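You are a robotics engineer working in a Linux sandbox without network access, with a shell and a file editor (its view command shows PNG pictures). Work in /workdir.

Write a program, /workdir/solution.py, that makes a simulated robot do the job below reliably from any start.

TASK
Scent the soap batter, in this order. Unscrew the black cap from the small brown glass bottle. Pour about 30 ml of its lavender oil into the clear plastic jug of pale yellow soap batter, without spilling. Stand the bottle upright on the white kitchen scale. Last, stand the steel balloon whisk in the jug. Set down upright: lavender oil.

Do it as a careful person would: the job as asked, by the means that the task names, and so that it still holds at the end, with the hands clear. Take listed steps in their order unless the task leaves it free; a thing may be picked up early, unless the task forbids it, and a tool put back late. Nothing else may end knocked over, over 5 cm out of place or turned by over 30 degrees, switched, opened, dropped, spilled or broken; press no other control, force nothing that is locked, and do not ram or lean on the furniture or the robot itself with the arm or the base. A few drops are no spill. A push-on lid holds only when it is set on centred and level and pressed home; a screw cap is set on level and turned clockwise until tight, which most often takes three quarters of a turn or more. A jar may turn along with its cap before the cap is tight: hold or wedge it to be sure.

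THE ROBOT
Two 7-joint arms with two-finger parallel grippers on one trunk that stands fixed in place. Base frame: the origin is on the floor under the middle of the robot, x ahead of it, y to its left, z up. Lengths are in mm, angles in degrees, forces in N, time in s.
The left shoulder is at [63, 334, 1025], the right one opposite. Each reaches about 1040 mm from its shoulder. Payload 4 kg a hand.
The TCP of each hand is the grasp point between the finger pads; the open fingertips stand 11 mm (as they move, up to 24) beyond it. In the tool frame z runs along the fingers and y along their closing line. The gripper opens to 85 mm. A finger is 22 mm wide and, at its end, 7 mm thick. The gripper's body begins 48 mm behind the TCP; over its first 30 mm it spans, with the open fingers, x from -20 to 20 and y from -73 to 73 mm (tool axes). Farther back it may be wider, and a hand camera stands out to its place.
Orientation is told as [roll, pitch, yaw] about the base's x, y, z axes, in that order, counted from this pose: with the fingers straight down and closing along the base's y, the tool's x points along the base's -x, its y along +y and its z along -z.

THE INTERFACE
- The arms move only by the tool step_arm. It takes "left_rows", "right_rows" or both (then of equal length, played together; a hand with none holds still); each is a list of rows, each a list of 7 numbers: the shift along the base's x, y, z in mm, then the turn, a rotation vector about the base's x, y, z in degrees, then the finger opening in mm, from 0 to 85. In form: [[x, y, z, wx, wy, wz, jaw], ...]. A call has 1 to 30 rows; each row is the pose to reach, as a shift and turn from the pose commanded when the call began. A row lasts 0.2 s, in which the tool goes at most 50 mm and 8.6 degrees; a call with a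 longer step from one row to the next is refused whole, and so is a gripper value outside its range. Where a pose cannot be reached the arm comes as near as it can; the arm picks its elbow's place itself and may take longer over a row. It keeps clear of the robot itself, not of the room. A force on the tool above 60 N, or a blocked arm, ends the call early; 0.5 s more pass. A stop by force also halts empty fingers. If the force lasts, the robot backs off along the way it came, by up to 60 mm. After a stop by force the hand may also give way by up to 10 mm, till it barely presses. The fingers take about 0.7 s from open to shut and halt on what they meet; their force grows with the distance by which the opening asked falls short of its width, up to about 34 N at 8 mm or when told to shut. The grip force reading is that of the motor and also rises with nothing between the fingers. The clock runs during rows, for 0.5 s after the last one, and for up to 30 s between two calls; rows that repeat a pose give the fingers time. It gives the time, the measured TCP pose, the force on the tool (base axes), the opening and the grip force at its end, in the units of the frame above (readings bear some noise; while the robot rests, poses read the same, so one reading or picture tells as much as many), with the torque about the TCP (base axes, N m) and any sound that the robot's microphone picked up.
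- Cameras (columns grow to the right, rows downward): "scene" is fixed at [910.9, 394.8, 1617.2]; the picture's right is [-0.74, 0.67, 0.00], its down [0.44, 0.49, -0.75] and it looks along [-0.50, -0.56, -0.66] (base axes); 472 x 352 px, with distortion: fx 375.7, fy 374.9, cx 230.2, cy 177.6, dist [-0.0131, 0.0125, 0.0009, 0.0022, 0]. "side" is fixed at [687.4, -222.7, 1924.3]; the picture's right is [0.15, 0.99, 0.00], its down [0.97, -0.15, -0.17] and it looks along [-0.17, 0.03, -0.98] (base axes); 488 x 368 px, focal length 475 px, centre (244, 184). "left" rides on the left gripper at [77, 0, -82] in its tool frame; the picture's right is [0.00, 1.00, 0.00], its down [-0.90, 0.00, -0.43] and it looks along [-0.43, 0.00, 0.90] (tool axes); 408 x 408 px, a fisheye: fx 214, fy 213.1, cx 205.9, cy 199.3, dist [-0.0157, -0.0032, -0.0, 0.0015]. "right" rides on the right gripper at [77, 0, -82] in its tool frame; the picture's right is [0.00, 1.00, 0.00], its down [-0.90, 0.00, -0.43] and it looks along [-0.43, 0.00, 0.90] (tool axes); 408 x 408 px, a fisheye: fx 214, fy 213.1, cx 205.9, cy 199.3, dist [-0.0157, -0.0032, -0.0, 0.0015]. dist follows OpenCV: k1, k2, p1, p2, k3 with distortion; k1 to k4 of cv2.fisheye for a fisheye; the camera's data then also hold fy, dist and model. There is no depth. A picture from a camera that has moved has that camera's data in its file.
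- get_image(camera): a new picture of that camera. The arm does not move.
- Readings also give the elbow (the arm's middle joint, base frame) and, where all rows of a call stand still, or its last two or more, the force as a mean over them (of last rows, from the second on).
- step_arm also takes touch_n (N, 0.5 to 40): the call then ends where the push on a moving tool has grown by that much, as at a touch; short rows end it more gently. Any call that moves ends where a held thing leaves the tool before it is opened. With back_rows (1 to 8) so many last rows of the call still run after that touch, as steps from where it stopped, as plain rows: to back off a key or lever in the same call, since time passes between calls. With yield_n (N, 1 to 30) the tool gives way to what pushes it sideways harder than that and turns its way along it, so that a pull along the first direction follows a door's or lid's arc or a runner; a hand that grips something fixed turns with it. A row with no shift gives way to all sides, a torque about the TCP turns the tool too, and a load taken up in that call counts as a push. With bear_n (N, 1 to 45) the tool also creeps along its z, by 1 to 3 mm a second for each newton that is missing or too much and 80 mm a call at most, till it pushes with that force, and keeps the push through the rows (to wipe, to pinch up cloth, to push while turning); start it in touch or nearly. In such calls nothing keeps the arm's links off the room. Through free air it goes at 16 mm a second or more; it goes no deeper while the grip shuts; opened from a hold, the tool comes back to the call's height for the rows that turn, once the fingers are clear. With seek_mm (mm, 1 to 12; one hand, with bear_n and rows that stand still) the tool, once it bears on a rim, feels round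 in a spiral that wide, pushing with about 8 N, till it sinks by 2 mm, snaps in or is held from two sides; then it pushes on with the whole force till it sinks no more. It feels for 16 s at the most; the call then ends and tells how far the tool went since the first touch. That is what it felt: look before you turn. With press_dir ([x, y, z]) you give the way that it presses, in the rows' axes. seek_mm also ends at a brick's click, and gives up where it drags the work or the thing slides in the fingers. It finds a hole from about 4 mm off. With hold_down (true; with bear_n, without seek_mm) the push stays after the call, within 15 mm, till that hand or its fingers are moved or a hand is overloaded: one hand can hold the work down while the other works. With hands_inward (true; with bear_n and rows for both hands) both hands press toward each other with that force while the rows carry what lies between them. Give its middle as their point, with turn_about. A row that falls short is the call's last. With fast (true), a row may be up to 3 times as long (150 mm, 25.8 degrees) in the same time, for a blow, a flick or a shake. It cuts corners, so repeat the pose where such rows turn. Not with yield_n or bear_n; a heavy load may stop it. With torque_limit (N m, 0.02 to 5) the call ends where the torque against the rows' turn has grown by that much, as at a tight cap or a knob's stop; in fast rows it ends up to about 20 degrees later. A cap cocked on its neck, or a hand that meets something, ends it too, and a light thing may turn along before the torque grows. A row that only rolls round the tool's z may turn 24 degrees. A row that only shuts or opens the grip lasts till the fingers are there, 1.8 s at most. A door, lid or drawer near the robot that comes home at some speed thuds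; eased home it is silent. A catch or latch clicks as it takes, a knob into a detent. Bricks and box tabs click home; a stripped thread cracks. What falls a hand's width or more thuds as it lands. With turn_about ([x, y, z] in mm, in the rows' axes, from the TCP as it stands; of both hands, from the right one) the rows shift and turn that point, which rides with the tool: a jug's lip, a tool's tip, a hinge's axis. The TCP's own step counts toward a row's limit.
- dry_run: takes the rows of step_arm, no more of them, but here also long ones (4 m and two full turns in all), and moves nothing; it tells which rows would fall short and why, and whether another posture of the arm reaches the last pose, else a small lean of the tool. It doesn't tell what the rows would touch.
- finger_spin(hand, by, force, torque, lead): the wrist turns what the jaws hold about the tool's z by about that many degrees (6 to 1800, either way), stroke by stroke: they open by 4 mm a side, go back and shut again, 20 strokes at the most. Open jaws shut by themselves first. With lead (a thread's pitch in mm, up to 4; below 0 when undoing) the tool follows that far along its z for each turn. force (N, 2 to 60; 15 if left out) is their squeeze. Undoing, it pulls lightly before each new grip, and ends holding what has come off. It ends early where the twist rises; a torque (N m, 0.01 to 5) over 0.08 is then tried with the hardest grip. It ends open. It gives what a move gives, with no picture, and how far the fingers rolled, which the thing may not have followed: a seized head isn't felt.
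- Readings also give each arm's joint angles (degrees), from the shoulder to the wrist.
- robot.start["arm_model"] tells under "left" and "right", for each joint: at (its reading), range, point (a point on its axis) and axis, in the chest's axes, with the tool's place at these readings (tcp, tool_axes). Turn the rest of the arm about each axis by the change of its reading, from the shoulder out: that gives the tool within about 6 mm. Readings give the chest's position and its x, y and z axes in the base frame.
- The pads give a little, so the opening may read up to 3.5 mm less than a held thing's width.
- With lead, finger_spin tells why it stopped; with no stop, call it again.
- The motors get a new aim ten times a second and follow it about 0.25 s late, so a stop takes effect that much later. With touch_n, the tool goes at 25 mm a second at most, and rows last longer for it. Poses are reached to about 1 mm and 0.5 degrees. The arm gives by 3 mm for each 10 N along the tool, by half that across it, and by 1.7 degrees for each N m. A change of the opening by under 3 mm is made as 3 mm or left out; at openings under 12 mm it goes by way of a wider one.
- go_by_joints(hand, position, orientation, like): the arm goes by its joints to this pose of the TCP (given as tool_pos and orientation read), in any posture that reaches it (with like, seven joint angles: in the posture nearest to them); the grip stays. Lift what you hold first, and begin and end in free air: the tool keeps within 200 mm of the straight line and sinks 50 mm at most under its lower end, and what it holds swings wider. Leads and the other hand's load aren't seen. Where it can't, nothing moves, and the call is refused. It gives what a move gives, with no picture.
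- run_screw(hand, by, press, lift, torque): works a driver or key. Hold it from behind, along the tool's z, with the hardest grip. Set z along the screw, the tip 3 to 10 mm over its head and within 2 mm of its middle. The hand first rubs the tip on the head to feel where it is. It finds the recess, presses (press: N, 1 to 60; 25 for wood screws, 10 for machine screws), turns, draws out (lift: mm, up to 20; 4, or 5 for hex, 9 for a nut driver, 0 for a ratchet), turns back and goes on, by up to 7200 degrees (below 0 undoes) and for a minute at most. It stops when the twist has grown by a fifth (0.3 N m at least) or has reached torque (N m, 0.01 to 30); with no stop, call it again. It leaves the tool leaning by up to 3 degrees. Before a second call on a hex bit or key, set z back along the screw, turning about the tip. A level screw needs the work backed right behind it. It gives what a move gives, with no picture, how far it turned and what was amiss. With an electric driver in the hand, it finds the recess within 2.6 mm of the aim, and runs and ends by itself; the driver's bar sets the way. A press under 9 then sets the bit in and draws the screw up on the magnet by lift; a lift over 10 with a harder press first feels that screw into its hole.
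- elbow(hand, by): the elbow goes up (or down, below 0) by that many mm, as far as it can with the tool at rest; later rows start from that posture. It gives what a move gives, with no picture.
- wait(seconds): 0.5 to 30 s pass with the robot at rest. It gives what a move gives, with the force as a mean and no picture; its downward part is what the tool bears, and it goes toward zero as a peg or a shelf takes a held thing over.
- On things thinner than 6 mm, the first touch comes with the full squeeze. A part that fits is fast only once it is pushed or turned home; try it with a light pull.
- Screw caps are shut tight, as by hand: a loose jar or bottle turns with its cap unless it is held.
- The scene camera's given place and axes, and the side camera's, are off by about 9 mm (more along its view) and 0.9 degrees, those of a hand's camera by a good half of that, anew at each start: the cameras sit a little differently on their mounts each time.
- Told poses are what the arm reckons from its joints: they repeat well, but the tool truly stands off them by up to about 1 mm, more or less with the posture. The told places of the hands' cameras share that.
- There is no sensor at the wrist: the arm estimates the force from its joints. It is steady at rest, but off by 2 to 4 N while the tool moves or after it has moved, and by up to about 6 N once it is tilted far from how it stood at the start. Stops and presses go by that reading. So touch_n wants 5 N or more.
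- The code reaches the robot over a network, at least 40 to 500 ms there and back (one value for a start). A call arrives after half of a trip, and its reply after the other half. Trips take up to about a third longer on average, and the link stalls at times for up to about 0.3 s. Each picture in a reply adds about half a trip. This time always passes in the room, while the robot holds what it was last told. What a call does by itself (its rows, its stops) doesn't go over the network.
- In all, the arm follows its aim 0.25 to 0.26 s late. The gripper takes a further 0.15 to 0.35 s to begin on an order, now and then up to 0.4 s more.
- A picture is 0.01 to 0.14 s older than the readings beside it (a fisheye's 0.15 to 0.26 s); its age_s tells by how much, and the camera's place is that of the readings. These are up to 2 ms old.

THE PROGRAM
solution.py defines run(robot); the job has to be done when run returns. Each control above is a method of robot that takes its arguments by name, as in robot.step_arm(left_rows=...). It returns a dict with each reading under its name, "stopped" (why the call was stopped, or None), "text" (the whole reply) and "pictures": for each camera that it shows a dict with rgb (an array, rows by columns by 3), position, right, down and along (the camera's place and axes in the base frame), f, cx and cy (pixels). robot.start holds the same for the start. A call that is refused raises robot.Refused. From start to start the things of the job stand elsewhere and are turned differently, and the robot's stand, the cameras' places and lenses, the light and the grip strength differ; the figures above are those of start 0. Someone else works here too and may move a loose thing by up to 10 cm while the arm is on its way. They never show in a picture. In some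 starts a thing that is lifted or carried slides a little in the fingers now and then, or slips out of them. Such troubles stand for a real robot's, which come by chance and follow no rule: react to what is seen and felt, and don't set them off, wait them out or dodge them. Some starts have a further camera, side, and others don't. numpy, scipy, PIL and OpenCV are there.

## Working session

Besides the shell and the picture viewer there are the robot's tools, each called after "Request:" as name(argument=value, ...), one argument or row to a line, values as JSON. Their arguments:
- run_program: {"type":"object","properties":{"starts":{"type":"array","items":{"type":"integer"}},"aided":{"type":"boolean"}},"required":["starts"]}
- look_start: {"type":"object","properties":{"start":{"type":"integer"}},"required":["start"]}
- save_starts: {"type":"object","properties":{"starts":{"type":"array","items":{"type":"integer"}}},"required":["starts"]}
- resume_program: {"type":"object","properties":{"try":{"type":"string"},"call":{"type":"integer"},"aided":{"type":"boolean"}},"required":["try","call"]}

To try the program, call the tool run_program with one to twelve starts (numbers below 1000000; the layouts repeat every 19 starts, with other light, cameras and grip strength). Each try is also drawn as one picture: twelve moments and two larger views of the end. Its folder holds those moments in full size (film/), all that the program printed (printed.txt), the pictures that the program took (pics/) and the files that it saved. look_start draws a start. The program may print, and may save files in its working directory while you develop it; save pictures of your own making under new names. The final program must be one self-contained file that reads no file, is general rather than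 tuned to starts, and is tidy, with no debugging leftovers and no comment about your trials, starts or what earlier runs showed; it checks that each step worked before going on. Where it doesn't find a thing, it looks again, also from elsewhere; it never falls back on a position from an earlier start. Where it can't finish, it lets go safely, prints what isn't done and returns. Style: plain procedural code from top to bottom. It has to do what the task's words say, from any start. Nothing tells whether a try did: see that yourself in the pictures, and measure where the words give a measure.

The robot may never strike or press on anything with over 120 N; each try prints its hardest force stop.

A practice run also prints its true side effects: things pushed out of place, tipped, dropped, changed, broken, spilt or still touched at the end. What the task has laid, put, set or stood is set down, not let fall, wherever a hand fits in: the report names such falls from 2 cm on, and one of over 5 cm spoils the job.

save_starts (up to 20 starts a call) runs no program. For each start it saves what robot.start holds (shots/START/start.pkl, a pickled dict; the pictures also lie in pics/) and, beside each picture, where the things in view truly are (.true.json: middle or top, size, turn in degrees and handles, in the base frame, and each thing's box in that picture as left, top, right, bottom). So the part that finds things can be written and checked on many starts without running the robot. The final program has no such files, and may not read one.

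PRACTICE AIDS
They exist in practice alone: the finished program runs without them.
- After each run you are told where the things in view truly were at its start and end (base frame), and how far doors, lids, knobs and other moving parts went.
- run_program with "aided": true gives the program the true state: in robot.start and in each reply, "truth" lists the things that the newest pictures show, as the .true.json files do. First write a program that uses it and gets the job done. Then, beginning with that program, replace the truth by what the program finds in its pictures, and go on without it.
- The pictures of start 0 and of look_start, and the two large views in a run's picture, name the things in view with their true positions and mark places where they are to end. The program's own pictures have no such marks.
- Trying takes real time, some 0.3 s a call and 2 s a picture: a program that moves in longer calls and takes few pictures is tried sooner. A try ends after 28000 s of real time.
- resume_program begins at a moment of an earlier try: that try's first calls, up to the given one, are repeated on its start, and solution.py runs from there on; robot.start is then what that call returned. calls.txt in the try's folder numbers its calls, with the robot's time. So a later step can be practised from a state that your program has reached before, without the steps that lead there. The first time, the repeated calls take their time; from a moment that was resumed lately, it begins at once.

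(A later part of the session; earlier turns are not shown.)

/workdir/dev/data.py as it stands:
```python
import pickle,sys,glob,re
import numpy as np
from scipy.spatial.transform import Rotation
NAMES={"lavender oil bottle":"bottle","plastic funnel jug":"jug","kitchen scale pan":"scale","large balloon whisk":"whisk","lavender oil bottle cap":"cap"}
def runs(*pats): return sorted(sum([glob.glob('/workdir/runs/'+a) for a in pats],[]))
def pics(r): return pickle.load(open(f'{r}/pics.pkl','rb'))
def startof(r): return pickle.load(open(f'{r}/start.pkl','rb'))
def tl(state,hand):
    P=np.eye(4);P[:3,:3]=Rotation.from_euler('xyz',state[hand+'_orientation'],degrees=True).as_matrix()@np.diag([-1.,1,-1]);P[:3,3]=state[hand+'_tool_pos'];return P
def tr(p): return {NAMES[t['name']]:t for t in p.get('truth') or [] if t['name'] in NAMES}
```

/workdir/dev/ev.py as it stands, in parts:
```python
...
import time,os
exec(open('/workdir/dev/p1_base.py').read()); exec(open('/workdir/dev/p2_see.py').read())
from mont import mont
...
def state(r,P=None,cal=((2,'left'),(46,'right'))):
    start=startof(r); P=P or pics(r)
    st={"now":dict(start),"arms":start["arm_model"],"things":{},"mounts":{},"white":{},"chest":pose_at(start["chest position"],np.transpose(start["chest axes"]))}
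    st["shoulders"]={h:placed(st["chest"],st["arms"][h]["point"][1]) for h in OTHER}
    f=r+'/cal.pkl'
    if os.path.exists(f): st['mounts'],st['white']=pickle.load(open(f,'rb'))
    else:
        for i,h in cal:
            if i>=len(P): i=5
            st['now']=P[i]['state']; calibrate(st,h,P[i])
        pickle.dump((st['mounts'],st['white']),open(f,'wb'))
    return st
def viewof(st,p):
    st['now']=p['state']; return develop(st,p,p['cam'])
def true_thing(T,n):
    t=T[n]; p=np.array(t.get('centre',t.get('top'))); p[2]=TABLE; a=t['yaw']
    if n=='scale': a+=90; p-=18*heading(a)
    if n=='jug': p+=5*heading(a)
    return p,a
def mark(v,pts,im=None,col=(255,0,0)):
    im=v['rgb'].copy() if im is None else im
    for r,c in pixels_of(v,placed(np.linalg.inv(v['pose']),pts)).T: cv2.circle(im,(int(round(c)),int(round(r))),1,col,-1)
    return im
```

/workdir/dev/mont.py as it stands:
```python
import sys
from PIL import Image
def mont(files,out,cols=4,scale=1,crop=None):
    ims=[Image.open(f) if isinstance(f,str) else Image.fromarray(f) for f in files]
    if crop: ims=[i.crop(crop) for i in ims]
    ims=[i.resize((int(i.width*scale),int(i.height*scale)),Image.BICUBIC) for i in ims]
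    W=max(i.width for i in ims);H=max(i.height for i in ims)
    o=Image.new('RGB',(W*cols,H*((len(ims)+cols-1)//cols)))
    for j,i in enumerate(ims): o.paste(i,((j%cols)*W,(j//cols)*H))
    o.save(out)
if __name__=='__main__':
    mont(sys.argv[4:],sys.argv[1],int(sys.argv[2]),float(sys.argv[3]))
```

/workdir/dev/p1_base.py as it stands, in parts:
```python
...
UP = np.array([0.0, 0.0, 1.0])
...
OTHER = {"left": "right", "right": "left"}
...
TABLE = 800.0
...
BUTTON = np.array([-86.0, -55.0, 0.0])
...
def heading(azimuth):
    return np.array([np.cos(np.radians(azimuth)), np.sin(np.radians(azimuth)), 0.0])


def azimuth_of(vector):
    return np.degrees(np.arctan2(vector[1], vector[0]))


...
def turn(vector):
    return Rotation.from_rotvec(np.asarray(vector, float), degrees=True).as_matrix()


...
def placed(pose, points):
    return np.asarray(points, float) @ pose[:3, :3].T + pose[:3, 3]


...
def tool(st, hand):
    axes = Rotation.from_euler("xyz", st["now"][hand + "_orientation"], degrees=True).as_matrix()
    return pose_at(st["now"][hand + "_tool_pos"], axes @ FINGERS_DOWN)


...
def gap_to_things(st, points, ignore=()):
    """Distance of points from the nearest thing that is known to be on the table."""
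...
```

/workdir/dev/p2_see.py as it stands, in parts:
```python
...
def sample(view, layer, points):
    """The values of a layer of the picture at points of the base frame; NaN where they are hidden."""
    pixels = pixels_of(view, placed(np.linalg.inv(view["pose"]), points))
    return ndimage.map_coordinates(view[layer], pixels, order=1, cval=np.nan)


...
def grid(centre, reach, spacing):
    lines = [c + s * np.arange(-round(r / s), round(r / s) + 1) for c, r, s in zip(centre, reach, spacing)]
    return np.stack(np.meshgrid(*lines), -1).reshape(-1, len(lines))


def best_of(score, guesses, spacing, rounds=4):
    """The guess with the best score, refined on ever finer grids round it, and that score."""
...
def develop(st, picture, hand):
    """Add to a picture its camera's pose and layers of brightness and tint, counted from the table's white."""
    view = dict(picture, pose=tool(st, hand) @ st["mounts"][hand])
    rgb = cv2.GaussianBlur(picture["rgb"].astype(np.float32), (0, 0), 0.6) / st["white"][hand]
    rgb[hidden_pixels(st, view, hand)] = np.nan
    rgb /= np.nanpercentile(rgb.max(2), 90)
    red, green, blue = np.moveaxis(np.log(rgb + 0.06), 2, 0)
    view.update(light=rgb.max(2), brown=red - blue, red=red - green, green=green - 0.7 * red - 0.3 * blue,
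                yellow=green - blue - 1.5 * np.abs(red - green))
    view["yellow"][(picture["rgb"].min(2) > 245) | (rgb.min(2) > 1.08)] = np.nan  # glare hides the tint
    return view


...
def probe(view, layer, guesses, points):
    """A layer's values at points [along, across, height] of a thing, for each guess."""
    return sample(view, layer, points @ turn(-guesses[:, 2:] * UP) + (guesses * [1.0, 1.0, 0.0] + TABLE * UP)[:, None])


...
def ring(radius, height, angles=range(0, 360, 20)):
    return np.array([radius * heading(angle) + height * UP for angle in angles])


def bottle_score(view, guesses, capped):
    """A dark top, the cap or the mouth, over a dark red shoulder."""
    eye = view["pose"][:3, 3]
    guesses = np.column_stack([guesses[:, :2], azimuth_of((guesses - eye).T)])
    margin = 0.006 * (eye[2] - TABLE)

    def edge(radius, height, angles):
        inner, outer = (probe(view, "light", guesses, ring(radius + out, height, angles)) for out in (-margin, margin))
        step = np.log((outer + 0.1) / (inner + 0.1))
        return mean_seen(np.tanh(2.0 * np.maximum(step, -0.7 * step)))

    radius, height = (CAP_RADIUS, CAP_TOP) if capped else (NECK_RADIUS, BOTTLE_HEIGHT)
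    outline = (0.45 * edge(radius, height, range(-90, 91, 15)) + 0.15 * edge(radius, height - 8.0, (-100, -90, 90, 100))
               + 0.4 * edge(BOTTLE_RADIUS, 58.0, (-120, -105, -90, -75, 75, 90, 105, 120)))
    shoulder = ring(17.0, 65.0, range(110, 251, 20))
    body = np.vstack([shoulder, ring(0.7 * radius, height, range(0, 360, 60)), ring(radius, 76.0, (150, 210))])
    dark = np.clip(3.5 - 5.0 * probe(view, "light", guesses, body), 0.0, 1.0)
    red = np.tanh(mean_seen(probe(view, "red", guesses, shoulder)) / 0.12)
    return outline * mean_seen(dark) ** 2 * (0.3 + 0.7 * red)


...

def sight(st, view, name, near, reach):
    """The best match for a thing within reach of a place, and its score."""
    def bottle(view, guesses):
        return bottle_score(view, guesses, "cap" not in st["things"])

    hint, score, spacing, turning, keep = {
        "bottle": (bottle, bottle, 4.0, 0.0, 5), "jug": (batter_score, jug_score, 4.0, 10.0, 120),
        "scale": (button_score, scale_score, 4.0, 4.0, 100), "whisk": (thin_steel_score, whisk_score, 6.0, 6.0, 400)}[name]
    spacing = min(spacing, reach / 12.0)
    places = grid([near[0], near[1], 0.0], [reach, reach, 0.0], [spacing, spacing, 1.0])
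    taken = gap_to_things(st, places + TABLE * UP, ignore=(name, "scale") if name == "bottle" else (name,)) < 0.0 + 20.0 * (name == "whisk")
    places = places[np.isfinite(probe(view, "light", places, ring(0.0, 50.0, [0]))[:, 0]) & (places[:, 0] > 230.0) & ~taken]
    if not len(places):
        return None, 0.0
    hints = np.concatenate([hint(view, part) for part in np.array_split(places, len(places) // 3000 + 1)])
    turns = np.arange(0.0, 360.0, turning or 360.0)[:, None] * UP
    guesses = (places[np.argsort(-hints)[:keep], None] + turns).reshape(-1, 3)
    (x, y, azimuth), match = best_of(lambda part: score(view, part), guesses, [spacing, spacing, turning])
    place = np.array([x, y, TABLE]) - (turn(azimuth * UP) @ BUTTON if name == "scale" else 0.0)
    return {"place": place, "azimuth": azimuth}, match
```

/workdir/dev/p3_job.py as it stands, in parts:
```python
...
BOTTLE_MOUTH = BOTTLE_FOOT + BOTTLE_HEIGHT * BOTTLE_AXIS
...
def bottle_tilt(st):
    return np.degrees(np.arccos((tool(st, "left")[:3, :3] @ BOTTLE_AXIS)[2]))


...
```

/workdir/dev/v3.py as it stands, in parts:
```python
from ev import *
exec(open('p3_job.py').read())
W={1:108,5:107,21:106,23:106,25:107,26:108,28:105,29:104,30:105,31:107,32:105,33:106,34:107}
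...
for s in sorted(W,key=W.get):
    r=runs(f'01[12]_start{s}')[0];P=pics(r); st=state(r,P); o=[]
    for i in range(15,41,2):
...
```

View /workdir/dev/a.png

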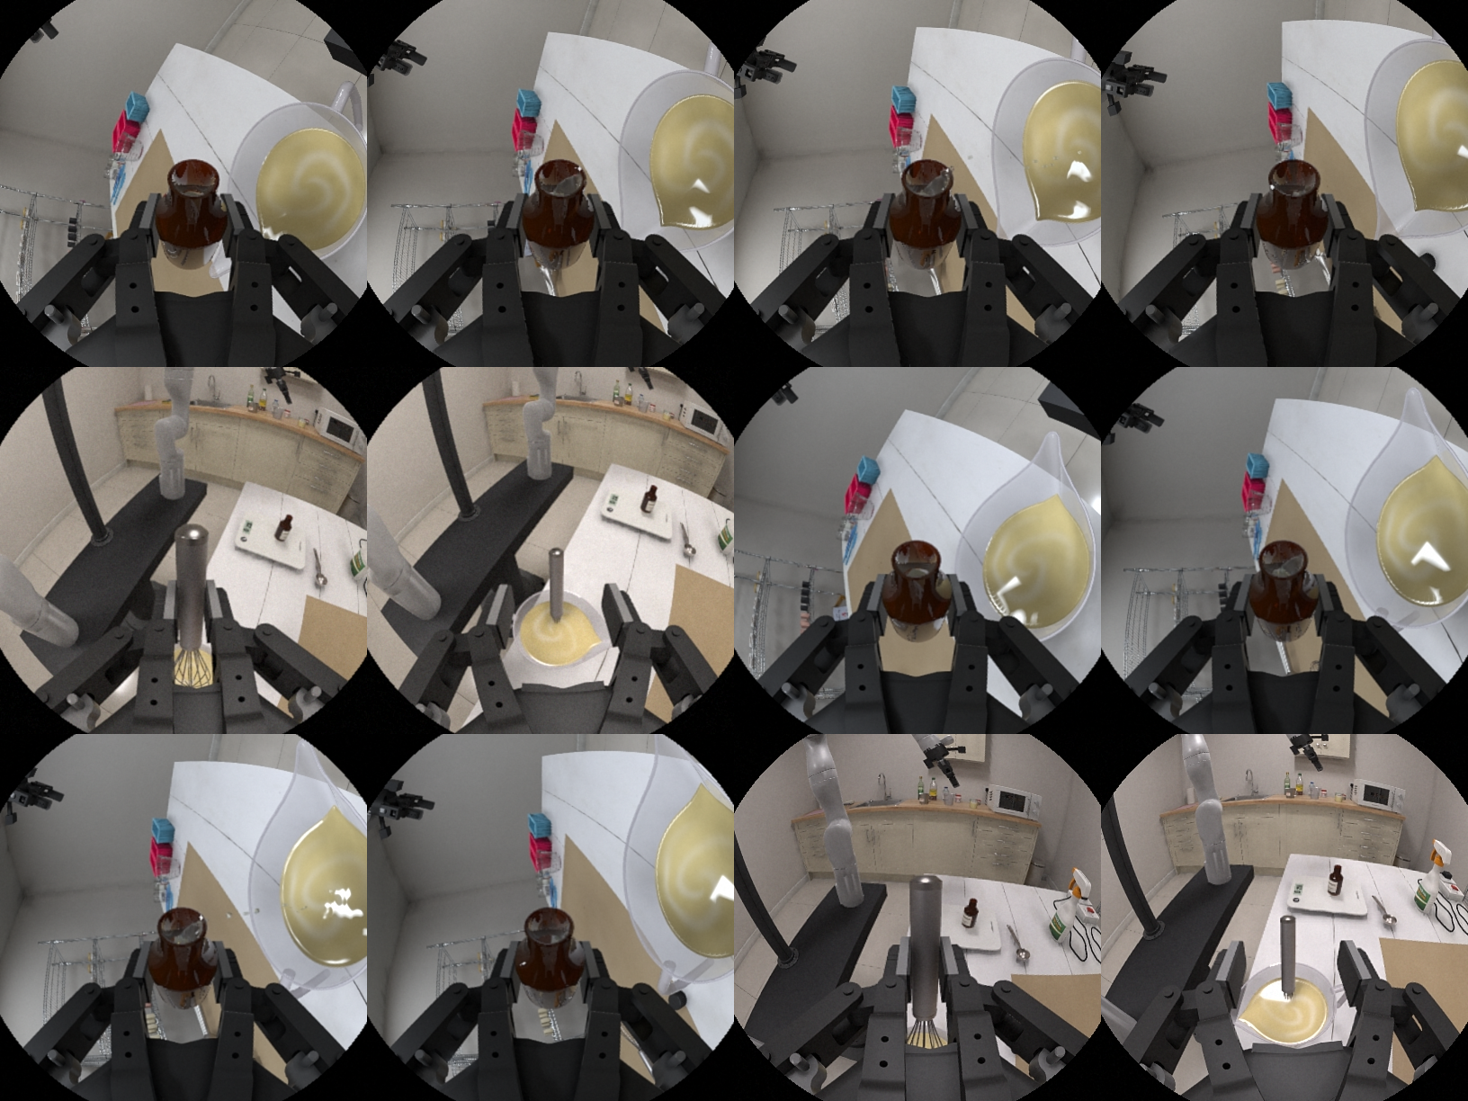

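```bash
cd /workdir/dev; cat > v4.py <<'E'
from ev import *
exec(open('p3_job.py').read())
W={1:108,5:107,21:106,23:106,25:107,26:108,28:105,29:104,30:105,31:107,32:105,33:106,34:107}
ims=[]
def flicker(a,b):
    ga,gb=(np.log(v['rgb'].mean(2).astype(np.float32)+20) for v in (a,b))
    d=ga-gb
    d=cv2.GaussianBlur(d,(0,0),1.0); d-=cv2.medianBlur(cv2.GaussianBlur(d,(0,0),6),5)
    s=[cv2.GaussianBlur(g,(0,0),1.0) for g in (ga,gb)]
    e=np.minimum(*[cv2.morphologyEx(g,cv2.MORPH_GRADIENT,np.ones((3,3))) for g in s])
    n=np.median(np.abs(d)[np.isfinite(a['light'])])
    return np.abs(d)/(n+K*e),n
K=float(sys.argv[1])
for s in sorted(W,key=W.get):
    r=runs(f'01[12]_start{s}')[0];P=pics(r); st=state(r,P); o=[];o2=[]
    for i in range(15,41,2):
        a,b=viewof(st,P[i]),viewof(st,P[i+1])
        d,n=flicker(a,b)
        a['d']=d
        mouth=placed(tool(st,'left'),BOTTLE_MOUTH)
        pts=grid(mouth-60*UP,[15,15,42],[1.5,1.5,1.])
        x=sample(a,'d',pts); x=x[np.isfinite(x)]
        o.append(f'{np.max(x):5.1f}')
        if s in eval(sys.argv[2]) and i>=29: ims.append(np.vstack([a['rgb'][130:280,170:],mark(a,grid(mouth-60*UP,[15,15,40],[15,15,40]),np.repeat(np.clip(d*15,0,255).astype(np.uint8)[...,None],3,2))[130:280,170:]]))
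    print(f'{s:2d}',W[s],*o,f'{n:.4f}', round(bottle_tilt(st),1))
mont(ims,'a.png',6,1.1)
E
python v4.py 0.02 '(23,29,26)'; python v4.py 0.05 '(23,29,26)'
```

```text
29 104   9.6  16.8   9.8  10.0  10.8  17.4  11.7  15.7  54.5  16.1 104.1  93.0 119.8 0.0031 79.9
28 105  12.9  12.5  14.4  22.2  11.8  16.1  12.7  13.9  13.0 251.3 283.2 179.9 147.8 0.0026 79.8
30 105  13.5   9.5  13.8  16.3  17.7  12.8  10.8  21.0  46.9  31.6  77.6  83.4  75.4 0.0034 80.0
32 105  12.2  16.4  19.0  15.2  12.7   9.0  17.0   8.0  15.4  15.7  66.2  90.5  89.4 0.0054 80.2
21 106  15.8   9.5  10.1  10.0  19.8  11.6  17.9  19.3  14.4 226.6 235.1 168.5 232.3 0.0040 80.0
23 106  13.2 115.2  11.7  61.3   9.6  10.8  13.6   8.0  24.3 108.0 113.2 102.7 100.4 0.0037 79.9
33 106  13.7  28.7  13.1  14.3  11.2  18.3  11.2  55.3  13.0  69.8 108.7 110.6  86.3 0.0059 80.0
 5 107  16.7  13.2  11.0  10.1  13.7  10.5  12.3  44.6  51.0  40.7  78.2  45.4  45.5 0.0036 79.8
25 107  11.5  10.1   9.2   8.9  10.4   7.6  11.3  16.2  15.8  67.1  52.1  67.6  83.0 0.0064 79.6
31 107  30.4   7.3  11.2   9.5  19.5  14.5   7.2  25.1  47.9 141.1 114.6  98.7  95.6 0.0040 80.0
34 107  11.4  24.0  22.4  11.2  30.0  16.1  12.0  11.2  53.6 106.6  84.8  86.9 127.1 0.0024 79.9
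 1 108   9.5  37.9  13.3  12.3  13.8  15.0  10.3  11.5  24.0  49.8  55.1  35.7  60.9 0.0065 80.1
26 108  13.0  18.3  14.8  15.0  16.8   8.4  44.7  35.0  79.4  65.7  65.7  60.3  65.2 0.0051 80.2
29 104   7.9   9.1   6.5   6.0   9.3  17.2   8.3   9.8  48.9  12.2  92.1  80.1 107.8 0.0031 79.9
28 105   9.7   9.9  11.2  15.6  10.0  13.9  11.7  12.3  11.8 224.4 261.7 166.7 125.1 0.0026 79.8
30 105  10.6   7.1   9.3  11.0  11.2  11.2   9.8  20.5  43.4  29.1  69.2  74.5  73.4 0.0034 80.0
32 105  10.4  10.2  14.9  10.8   8.5   8.8  12.2   6.3  11.0  10.7  59.1  80.4  69.8 0.0054 80.2
21 106  11.7   7.4   8.6   7.3  14.9  10.0  10.3  12.7  10.7 199.0 201.1 137.0 209.3 0.0040 80.0
23 106  10.7 103.1   9.5  43.8   5.7   8.3   7.6   5.3  13.9 102.1 100.7  90.9  98.8 0.0037 79.9
33 106  11.5  18.3  11.2  12.9  10.2  13.8   9.9  42.3  10.4  64.5  86.8 101.4  76.9 0.0059 80.0
 5 107  12.2  11.5   9.1   8.8  12.3   8.4  10.5  23.0  49.5  39.8  75.2  41.0  40.4 0.0036 79.8
25 107   8.5   6.8   5.9   7.2   8.9   6.4   7.8  15.6  14.8  62.4  44.7  61.2  76.1 0.0064 79.6
31 107  21.8   5.4   6.0   6.7  12.0  10.8   4.4  18.2  42.5 131.9 104.7  83.0  84.9 0.0040 80.0
34 107   9.6  14.8  16.0   8.8  16.8  11.0   9.7   7.8  43.4  71.9  71.4  59.3 109.2 0.0024 79.9
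 1 108   7.9  27.9  10.4   8.2   8.4  11.6   8.2  10.4  17.4  45.8  51.5  34.5  55.8 0.0065 80.1
26 108   9.9  13.3  10.6  12.8  12.9   6.4  28.9  23.2  58.2  54.6  57.0  50.1  61.9 0.0051 80.2
```

View /workdir/dev/a.png

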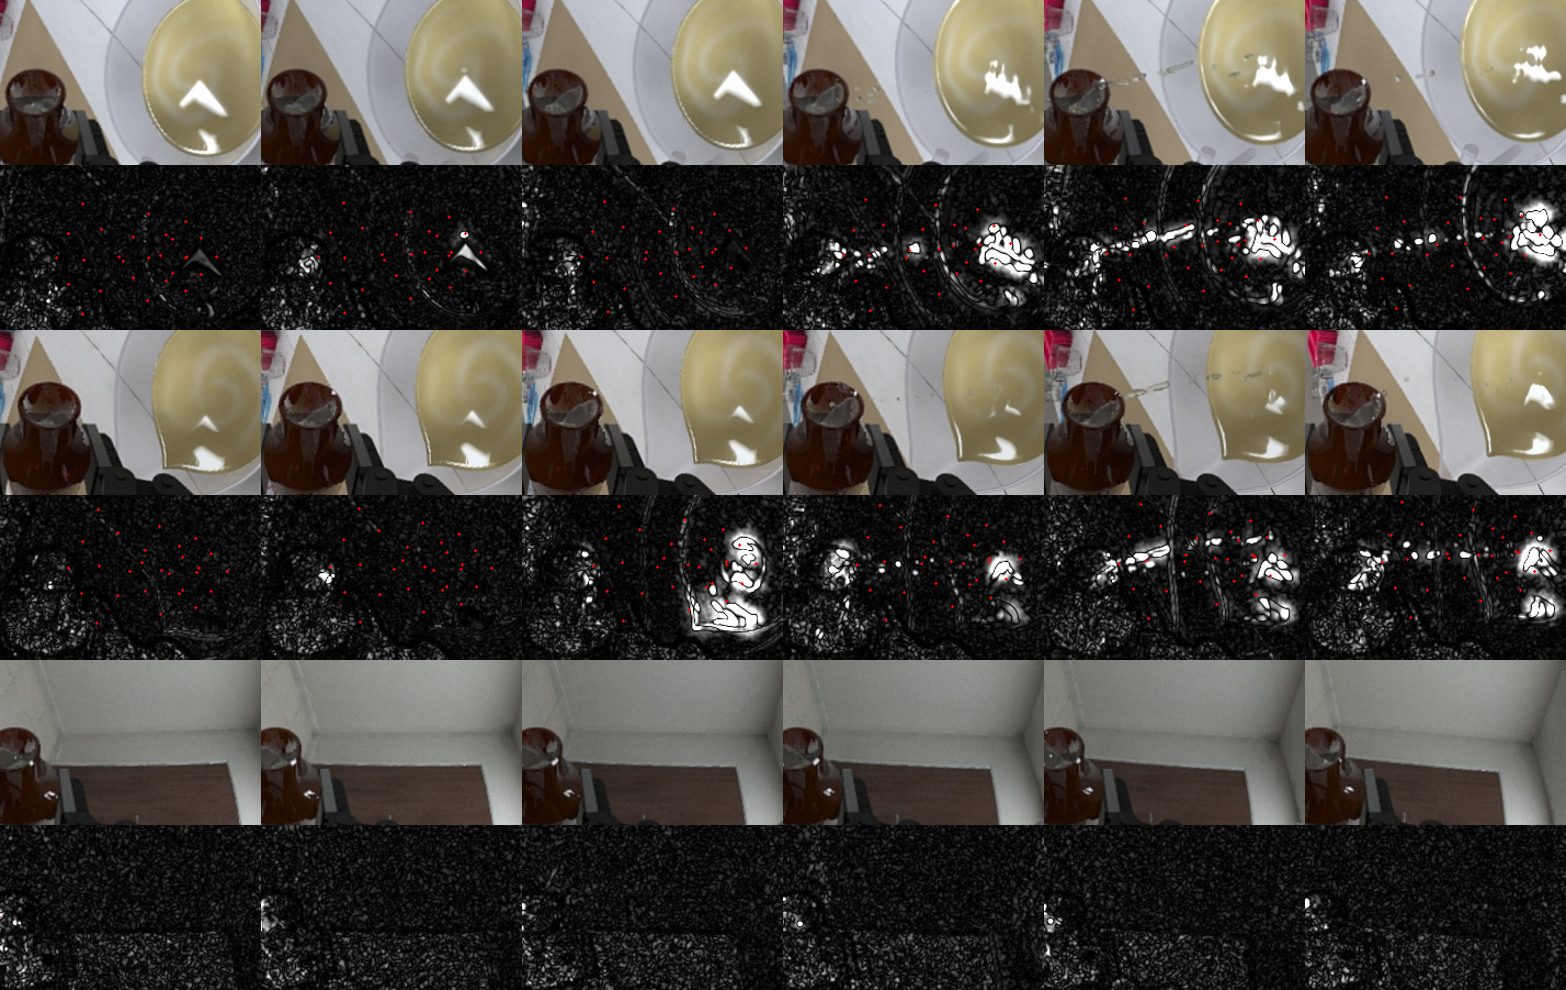

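```bash
cd /workdir/dev; python - <<'E'
s=open('p2_see.py').read()
i=s.index('def sight(st')
s=s[:i]+'''# For each thing: a quick hint, how many of its best places to try, the score, and the steps in mm and degrees.
MATCHERS = {"bottle": (bottle_score, 5, bottle_score, 4.0, 0.0), "jug": (batter_score, 120, jug_score, 4.0, 10.0),
            "scale": (button_score, 100, scale_score, 4.0, 4.0), "whisk": (thin_steel_score, 400, whisk_score, 6.0, 6.0)}


def best_match(st, view, name, near, reach, ruled_out=()):
    """Where within reach of a place a picture looks most like a thing, and the score there."""
    hint, keep, score, spacing, turning = MATCHERS[name]
    mark = BUTTON if name == "scale" else np.zeros(3)
    reach += np.linalg.norm(mark)
    spacing = min(spacing, reach / 12.0)
    places = grid([near[0], near[1], 0.0], [reach, reach, 0.0], [spacing, spacing, 1.0])
    free = gap_to_things(st, places + TABLE * UP, ignore=(name, "scale") if name == "bottle" else (name,)) > 0.0
    free &= np.isfinite(probe(view, "light", places, ring(0.0, 50.0, [0]))[:, 0]) & (places[:, 0] > 230.0)
    for place in ruled_out:
        free &= np.linalg.norm(places[:, :2] - place[:2], axis=1) > 70.0 + np.linalg.norm(mark)
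    if not free.any():
        return None, 0.0
    hints = np.concatenate([hint(view, part) for part in np.array_split(places[free], free.sum() // 3000 + 1)])
    turns = np.arange(0.0, 360.0, turning or 360.0)[:, None] * UP
    guesses = (places[free][np.argsort(-hints)[:keep], None] + turns).reshape(-1, 3)
    (x, y, azimuth), match = best_of(lambda part: score(view, part), guesses, [spacing, spacing, turning])
    return {"place": np.array([x, y, TABLE]) - turn(azimuth * UP) @ mark, "azimuth": azimuth}, match


'''
s=s.replace('def bottle_score(view, guesses, capped):','def bottle_score(view, guesses):').replace('if capped else','if view["capped"] else')
s=s.replace('view = dict(picture, pose=tool(st, hand) @ st["mounts"][hand])','view = dict(picture, pose=tool(st, hand) @ st["mounts"][hand], capped=st["capped"])')
open('p2_see.py','w').write(s)
s=open('ev.py').read().replace('"things":{},','"things":{},"capped":True,')
open('ev.py','w').write(s)
E
cat > v5.py <<'E'
from ev import *
name=sys.argv[1]; idx=eval(sys.argv[2]); F=[]
for r in runs('011*','012*'):
    P=pics(r); st=state(r,P); o=[]; t=time.time(); T0=tr(P[0])
    for i in idx:
        if i>=len(P) or P[i]['cam'] not in OTHER: continue
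        T=dict(T0,**tr(P[i])); st['capped']=i<=9
        st['things']={n:dict(zip(('place','azimuth'),true_thing(T,n))) for n in T if n in('jug','scale')} if name=='whisk' else {}
        v=viewof(st,P[i]); p,a=true_thing(T,name)
        th,m=best_match(st,v,name,p,30); f,fm=best_match(st,v,name,[600,-100],500,[p])
        if th is None: o.append(f'{i}: -{"":21s} f{fm:.2f}')
        else:
            d=th['place']-p; h=heading(azimuth_of(p-v['pose'][:3,3]) if name in('bottle','jug') else a)
            o.append(f"{i}:{m:.2f}({d@h:5.1f},{d@np.cross(UP,h):5.1f}"+(f",{(th['azimuth']-a+180)%360-180:4.0f})" if name!='bottle' else ')')+f' f{fm:.2f}')
        F.append((fm,r[-2:],i,mark(v,f['place']+15*UP+np.linspace(-103,103,9)[:,None]*heading(f['azimuth'])*(name in('whisk','scale'))),f['place']))
    print(r[-2:],*o,round(time.time()-t,1))
F.sort(key=lambda x:-x[0]); print([(round(f[0],2),*f[1:3],f[4]) for f in F[:12]]); mont([f[3] for f in F[:12]],sys.argv[3],4,.9)
E
(python v5.py scale "[1,2,4,14,46]" b.png > /tmp/sc.txt &  python v5.py whisk "[1,2,5,10,46,47]" a.png > /tmp/wh.txt; wait); cat /tmp/sc.txt /tmp/wh.txt
```

```text
t1 1:0.79(  1.3,  3.0,   1) f0.33 2:0.91(  3.0,  4.2,   1) f0.33 4:0.87(  1.0,  3.5,   2) f0.34 14:0.94( -3.0,  2.6,   1) f0.40 46:0.10(171.2,-101.2, -90) f0.36 1.2
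t5 1:0.78(  3.0,  3.4,   1) f0.30 2:0.79(  2.3,  1.0,   2) f0.33 4:0.78(  1.0,  3.0,   2) f0.32 14:0.81( -0.5,  1.0,  -0) f0.37 46:0.25( 89.4, 46.9,  -5) f0.53 1.2
21 1:0.79(  2.0,  4.9,   0) f0.28 2:0.89(  0.0,  3.1,   1) f0.29 4:0.82( -1.2,  3.6,   2) f0.34 14:0.93( -3.0,  2.8,   0) f0.35 46:0.65( -6.2, 11.3,   3) f0.35 1.2
23 1:0.80( -1.2, -1.5,   1) f0.28 2:0.90(  4.8,  0.2,   2) f0.35 4:0.84(  2.5,  2.6,   2) f0.41 14:0.73( -1.0, -0.4,   1) f0.39 46:0.31( 75.3,-45.4,   1) f0.44 1.1
25 1:0.79(  4.0,  2.7,   1) f0.31 2:0.87(  4.5,  0.5,   0) f0.30 4:0.85(  2.0,  3.2,   2) f0.31 14:0.73( -2.0,  3.1,   1) f0.35 46:0.14( 95.0,-24.8,  15) f0.48 1.2
26 1:0.85( -2.2, -2.3,   1) f0.25 2:0.90(  0.3,  2.2,   1) f0.32 4:0.86( -0.2,  2.0,   2) f0.31 14:0.86(  0.2, -3.4,  -1) f0.39 46: -                      f0.54 1.1
27 1:0.82(  2.8, -2.9,   1) f0.34 2:0.82(  1.0,  0.5,   2) f0.22 4:0.88(  0.8,  2.9,   2) f0.26 0.8
28 1:0.59(  1.3, -6.1,   2) f0.29 2:0.83(  6.2,  1.8,   0) f0.23 4:0.82(  1.0,  5.9,   2) f0.27 14:0.76(  4.0, -2.0,  -3) f0.41 46:0.18( 72.3,-32.6,  15) f0.43 1.3
29 1:0.87(  0.0,  0.6,   1) f0.32 2:0.84(  1.5,  2.9,   1) f0.30 4:0.86(  0.5,  3.2,   2) f0.34 14:0.83( -1.2,  1.7,   1) f0.41 46:0.21( 52.3, 83.7,  36) f0.38 1.2
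30 1:0.80( -2.5, -0.0,   1) f0.29 2:0.88( -0.5,  3.6,   1) f0.33 4:0.80( -0.7,  3.4,   2) f0.28 14:0.84( -0.8, -3.6,  -1) f0.41 46:0.67(  1.0, -2.1,   2) f0.41 1.2
31 1:0.77( -0.7, -3.9,   1) f0.28 2:0.79(  4.3,  3.5,   0) f0.27 4:0.83(  0.5,  5.0,   2) f0.25 14:0.89(  2.2, -0.9,  -1) f0.42 46:0.41( 91.5,108.6,  11) f0.37 1.2
32 1:0.81(  3.5,  7.1,   1) f0.29 2:0.86(  2.8,  2.7,   2) f0.31 4:0.87(  0.8,  4.6,   2) f0.38 14:0.79( -1.6,  0.7,  -2) f0.42 46:0.34( 87.6,131.7,  -4) f0.46 1.2
33 1:0.82(  0.3, -1.6,   1) f0.31 2:0.90(  3.0,  4.7,   2) f0.34 4:0.87(  0.5,  4.6,   2) f0.30 14:0.93( -0.0, -0.4,  -1) f0.41 46:0.24( 74.9,-52.0,  -2) f0.43 1.2
34 1:0.79( -1.0,  3.7,   1) f0.30 2:0.92(  5.0, -0.3,   1) f0.38 4:0.87(  3.8,  1.5,   2) f0.40 14:0.78( -2.3, -0.8,  -1) f0.37 46:0.23( 23.0,-44.0,   0) f0.36 1.2
[(np.float64(0.54), '26', 46, array([873.5, 144.7, 800. ])), (np.float64(0.53), 't5', 46, array([831.6, 208.5, 800. ])), (np.float64(0.48), '25', 46, array([882.6, 208.3, 800. ])), (np.float64(0.46), '32', 46, array([931.2, 262.5, 800. ])), (np.float64(0.44), '23', 46, array([878.6, 200.2, 800. ])), (np.float64(0.43), '28', 46, array([931.3, 205.3, 800. ])), (np.float64(0.43), '33', 46, array([827.2, 201. , 800. ])), (np.float64(0.42), '32', 14, array([850.4, 361.1, 800. ])), (np.float64(0.42), '31', 14, array([809. , 311.4, 800. ])), (np.float64(0.41), '30', 46, array([884.1, 128.5, 800. ])), (np.float64(0.41), '23', 4, array([724. , 146.6, 800. ])), (np.float64(0.41), '30', 14, array([800.2, 252.5, 800. ]))]
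t1 1:0.44( -4.4, -1.5,  -2) f0.36 2:0.47( -5.7,  1.7,  -0) f0.21 5:0.41(  2.6,-19.4,  -4) f0.42 10:0.42(  0.4,-16.2,  -2) f0.18 46:0.58( -5.5,  0.5,  -1) f0.31 47:0.67( -2.2, -2.0,   0) f0.35 6.6
t5 1:0.38( -4.6, -0.1,   3) f0.49 2:0.63( -7.1, -2.7,  -0) f0.25 5:0.48(  1.9, 11.0,   1) f0.47 10:0.41(  1.2, 15.7,   7) f0.21 46:0.54( -2.2,  0.1,   0) f0.56 47:0.62( -5.9,  0.6,   1) f0.39 6.8
21 1:0.61( -7.2, -5.3,   0) f0.50 2:0.55( -3.5, -4.2,   1) f0.23 5:0.63( -0.6, -3.4,   0) f0.62 10:0.64(-10.6,  0.5,   1) f0.22 46:0.53( -0.4, -0.8,   1) f0.69 47:0.64( -3.4, -1.1,   1) f0.40 6.6
23 1:0.39(  0.1, 16.6,   0) f0.50 2:0.48(-10.1, -6.8,   0) f0.26 5:0.45( -2.4, 19.7,   3) f0.25 10:0.47(  0.4, 26.4,   6) f0.17 46:0.58( -4.5,  0.4,   0) f0.51 47:0.62( -0.8,  0.8,   0) f0.43 6.8
25 1:0.32(  1.7, -0.6,  -2) f0.59 2:0.46( -3.6, -4.3,   0) f0.22 5:0.36( -0.6, 18.1,   4) f0.29 10:0.40( -3.6,  8.1,  -0) f0.20 46:0.58( -3.1, -0.9,   0) f0.40 47:0.64( -3.4,  0.4,   0) f0.42 6.8
26 1:0.37(  6.9,-18.0,  -2) f0.49 2:0.35( -8.3,-11.9,  -1) f0.25 5:0.05( 32.5,-17.3,  -2) f0.08 10:0.36(  7.3,-26.2,  -8) f0.12 46:0.68( -0.6, -1.3,   0) f0.35 47:0.69( -2.0, -0.4,  -0) f0.37 6.3
27 1:0.68( -5.5,  1.2,   1) f0.59 2:0.33( -7.3, -9.3,  -9) f0.21 5:0.66( -8.4, -3.9,  -1) f0.23 10:0.72( -3.5,  2.7,  -0) f0.28 4.4
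28 1:0.36( -0.5,  7.0,   2) f0.38 2:0.41( -0.6, -4.5,   3) f0.22 5:0.01( 36.9,-18.9,-100) f0.40 10: -                      f0.21 46:0.60( -2.7, -2.0,   1) f0.51 47:0.64( -3.3,  2.3,   1) f0.40 5.9
29 1:0.39(  7.5,-10.9,   0) f0.62 2:0.45( -2.9,  0.7,  -0) f0.22 5:0.53(  0.9,-15.3,  -3) f0.71 10:0.50(  2.0,-22.0,  -7) f0.20 46:0.70( -2.4, -0.4,  -1) f0.57 47:0.64(  0.7, -1.3,  -0) f0.26 6.9
30 1:0.44( -0.3,  6.9,  -1) f0.48 2:0.45(  2.2,  4.6,   0) f0.17 5:0.23( -4.0,  1.6,  -2) f0.17 10:0.28( -1.5, 11.0,  -0) f0.18 46:0.61( -3.9,  1.7,   0) f0.67 47:0.70( -0.3,  1.2,   0) f0.33 7.0
31 1:0.40(  1.8,-10.0,   3) f0.61 2:0.50(  2.7,  3.0,  -0) f0.20 5:0.15(-27.5,-13.9, 176) f0.12 10:0.15(-15.5,-18.4,-178) f0.16 46:0.49(  1.6, -2.4,   0) f0.59 47:0.73( -0.7,  1.1,   0) f0.32 7.0
32 1:0.63(-11.3, -5.0,   0) f0.67 2:0.57( -7.7, -1.1,   0) f0.24 5:0.66( -1.3, -3.1,   0) f0.19 10:0.61(-16.6,  3.1,   1) f0.25 46:0.58( -0.8, -0.6,   1) f0.58 5.3
33 1:0.39( -3.6,  2.0,   1) f0.58 2:0.59(  2.0, -0.6,   0) f0.26 5:0.42( -0.5, 13.3,   2) f0.28 10:0.44(  3.1, 15.5,   2) f0.20 46:0.64( -2.2, -0.5,   0) f0.51 47:0.70( -1.4,  1.7,   0) f0.34 5.9
34 1:0.57( -5.6, -2.1,  -1) f0.49 2:0.46( -1.0,  2.0,  -0) f0.23 5:0.59( -5.5, -6.8,  -3) f0.67 10:0.58( -6.1, -5.0,  -3) f0.22 46:0.71( -5.3, -0.9,  -0) f0.70 47:0.68( -5.1, -1.5,   0) f0.37 6.1
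[(np.float64(0.71), '29', 5, array([478.5,  80.8, 800. ])), (np.float64(0.7), '34', 46, array([484.1,  35.8, 800. ])), (np.float64(0.69), '21', 46, array([529.5,  90.5, 800. ])), (np.float64(0.67), '30', 46, array([486.4,  30.9, 800. ])), (np.float64(0.67), '32', 1, array([530.2, 141.9, 800. ])), (np.float64(0.67), '34', 5, array([482.6,  33.5, 800. ])), (np.float64(0.62), '29', 1, array([477. ,  84.1, 800. ])), (np.float64(0.62), '21', 5, array([531.4,  89.4, 800. ])), (np.float64(0.61), '31', 1, array([478.9,  81.1, 800. ])), (np.float64(0.59), '25', 1, array([481.9,  87.5, 800. ])), (np.float64(0.59), '31', 46, array([486. ,  80.8, 800. ])), (np.float64(0.59), '27', 1, array([481.9,  82.2, 800. ]))]
```

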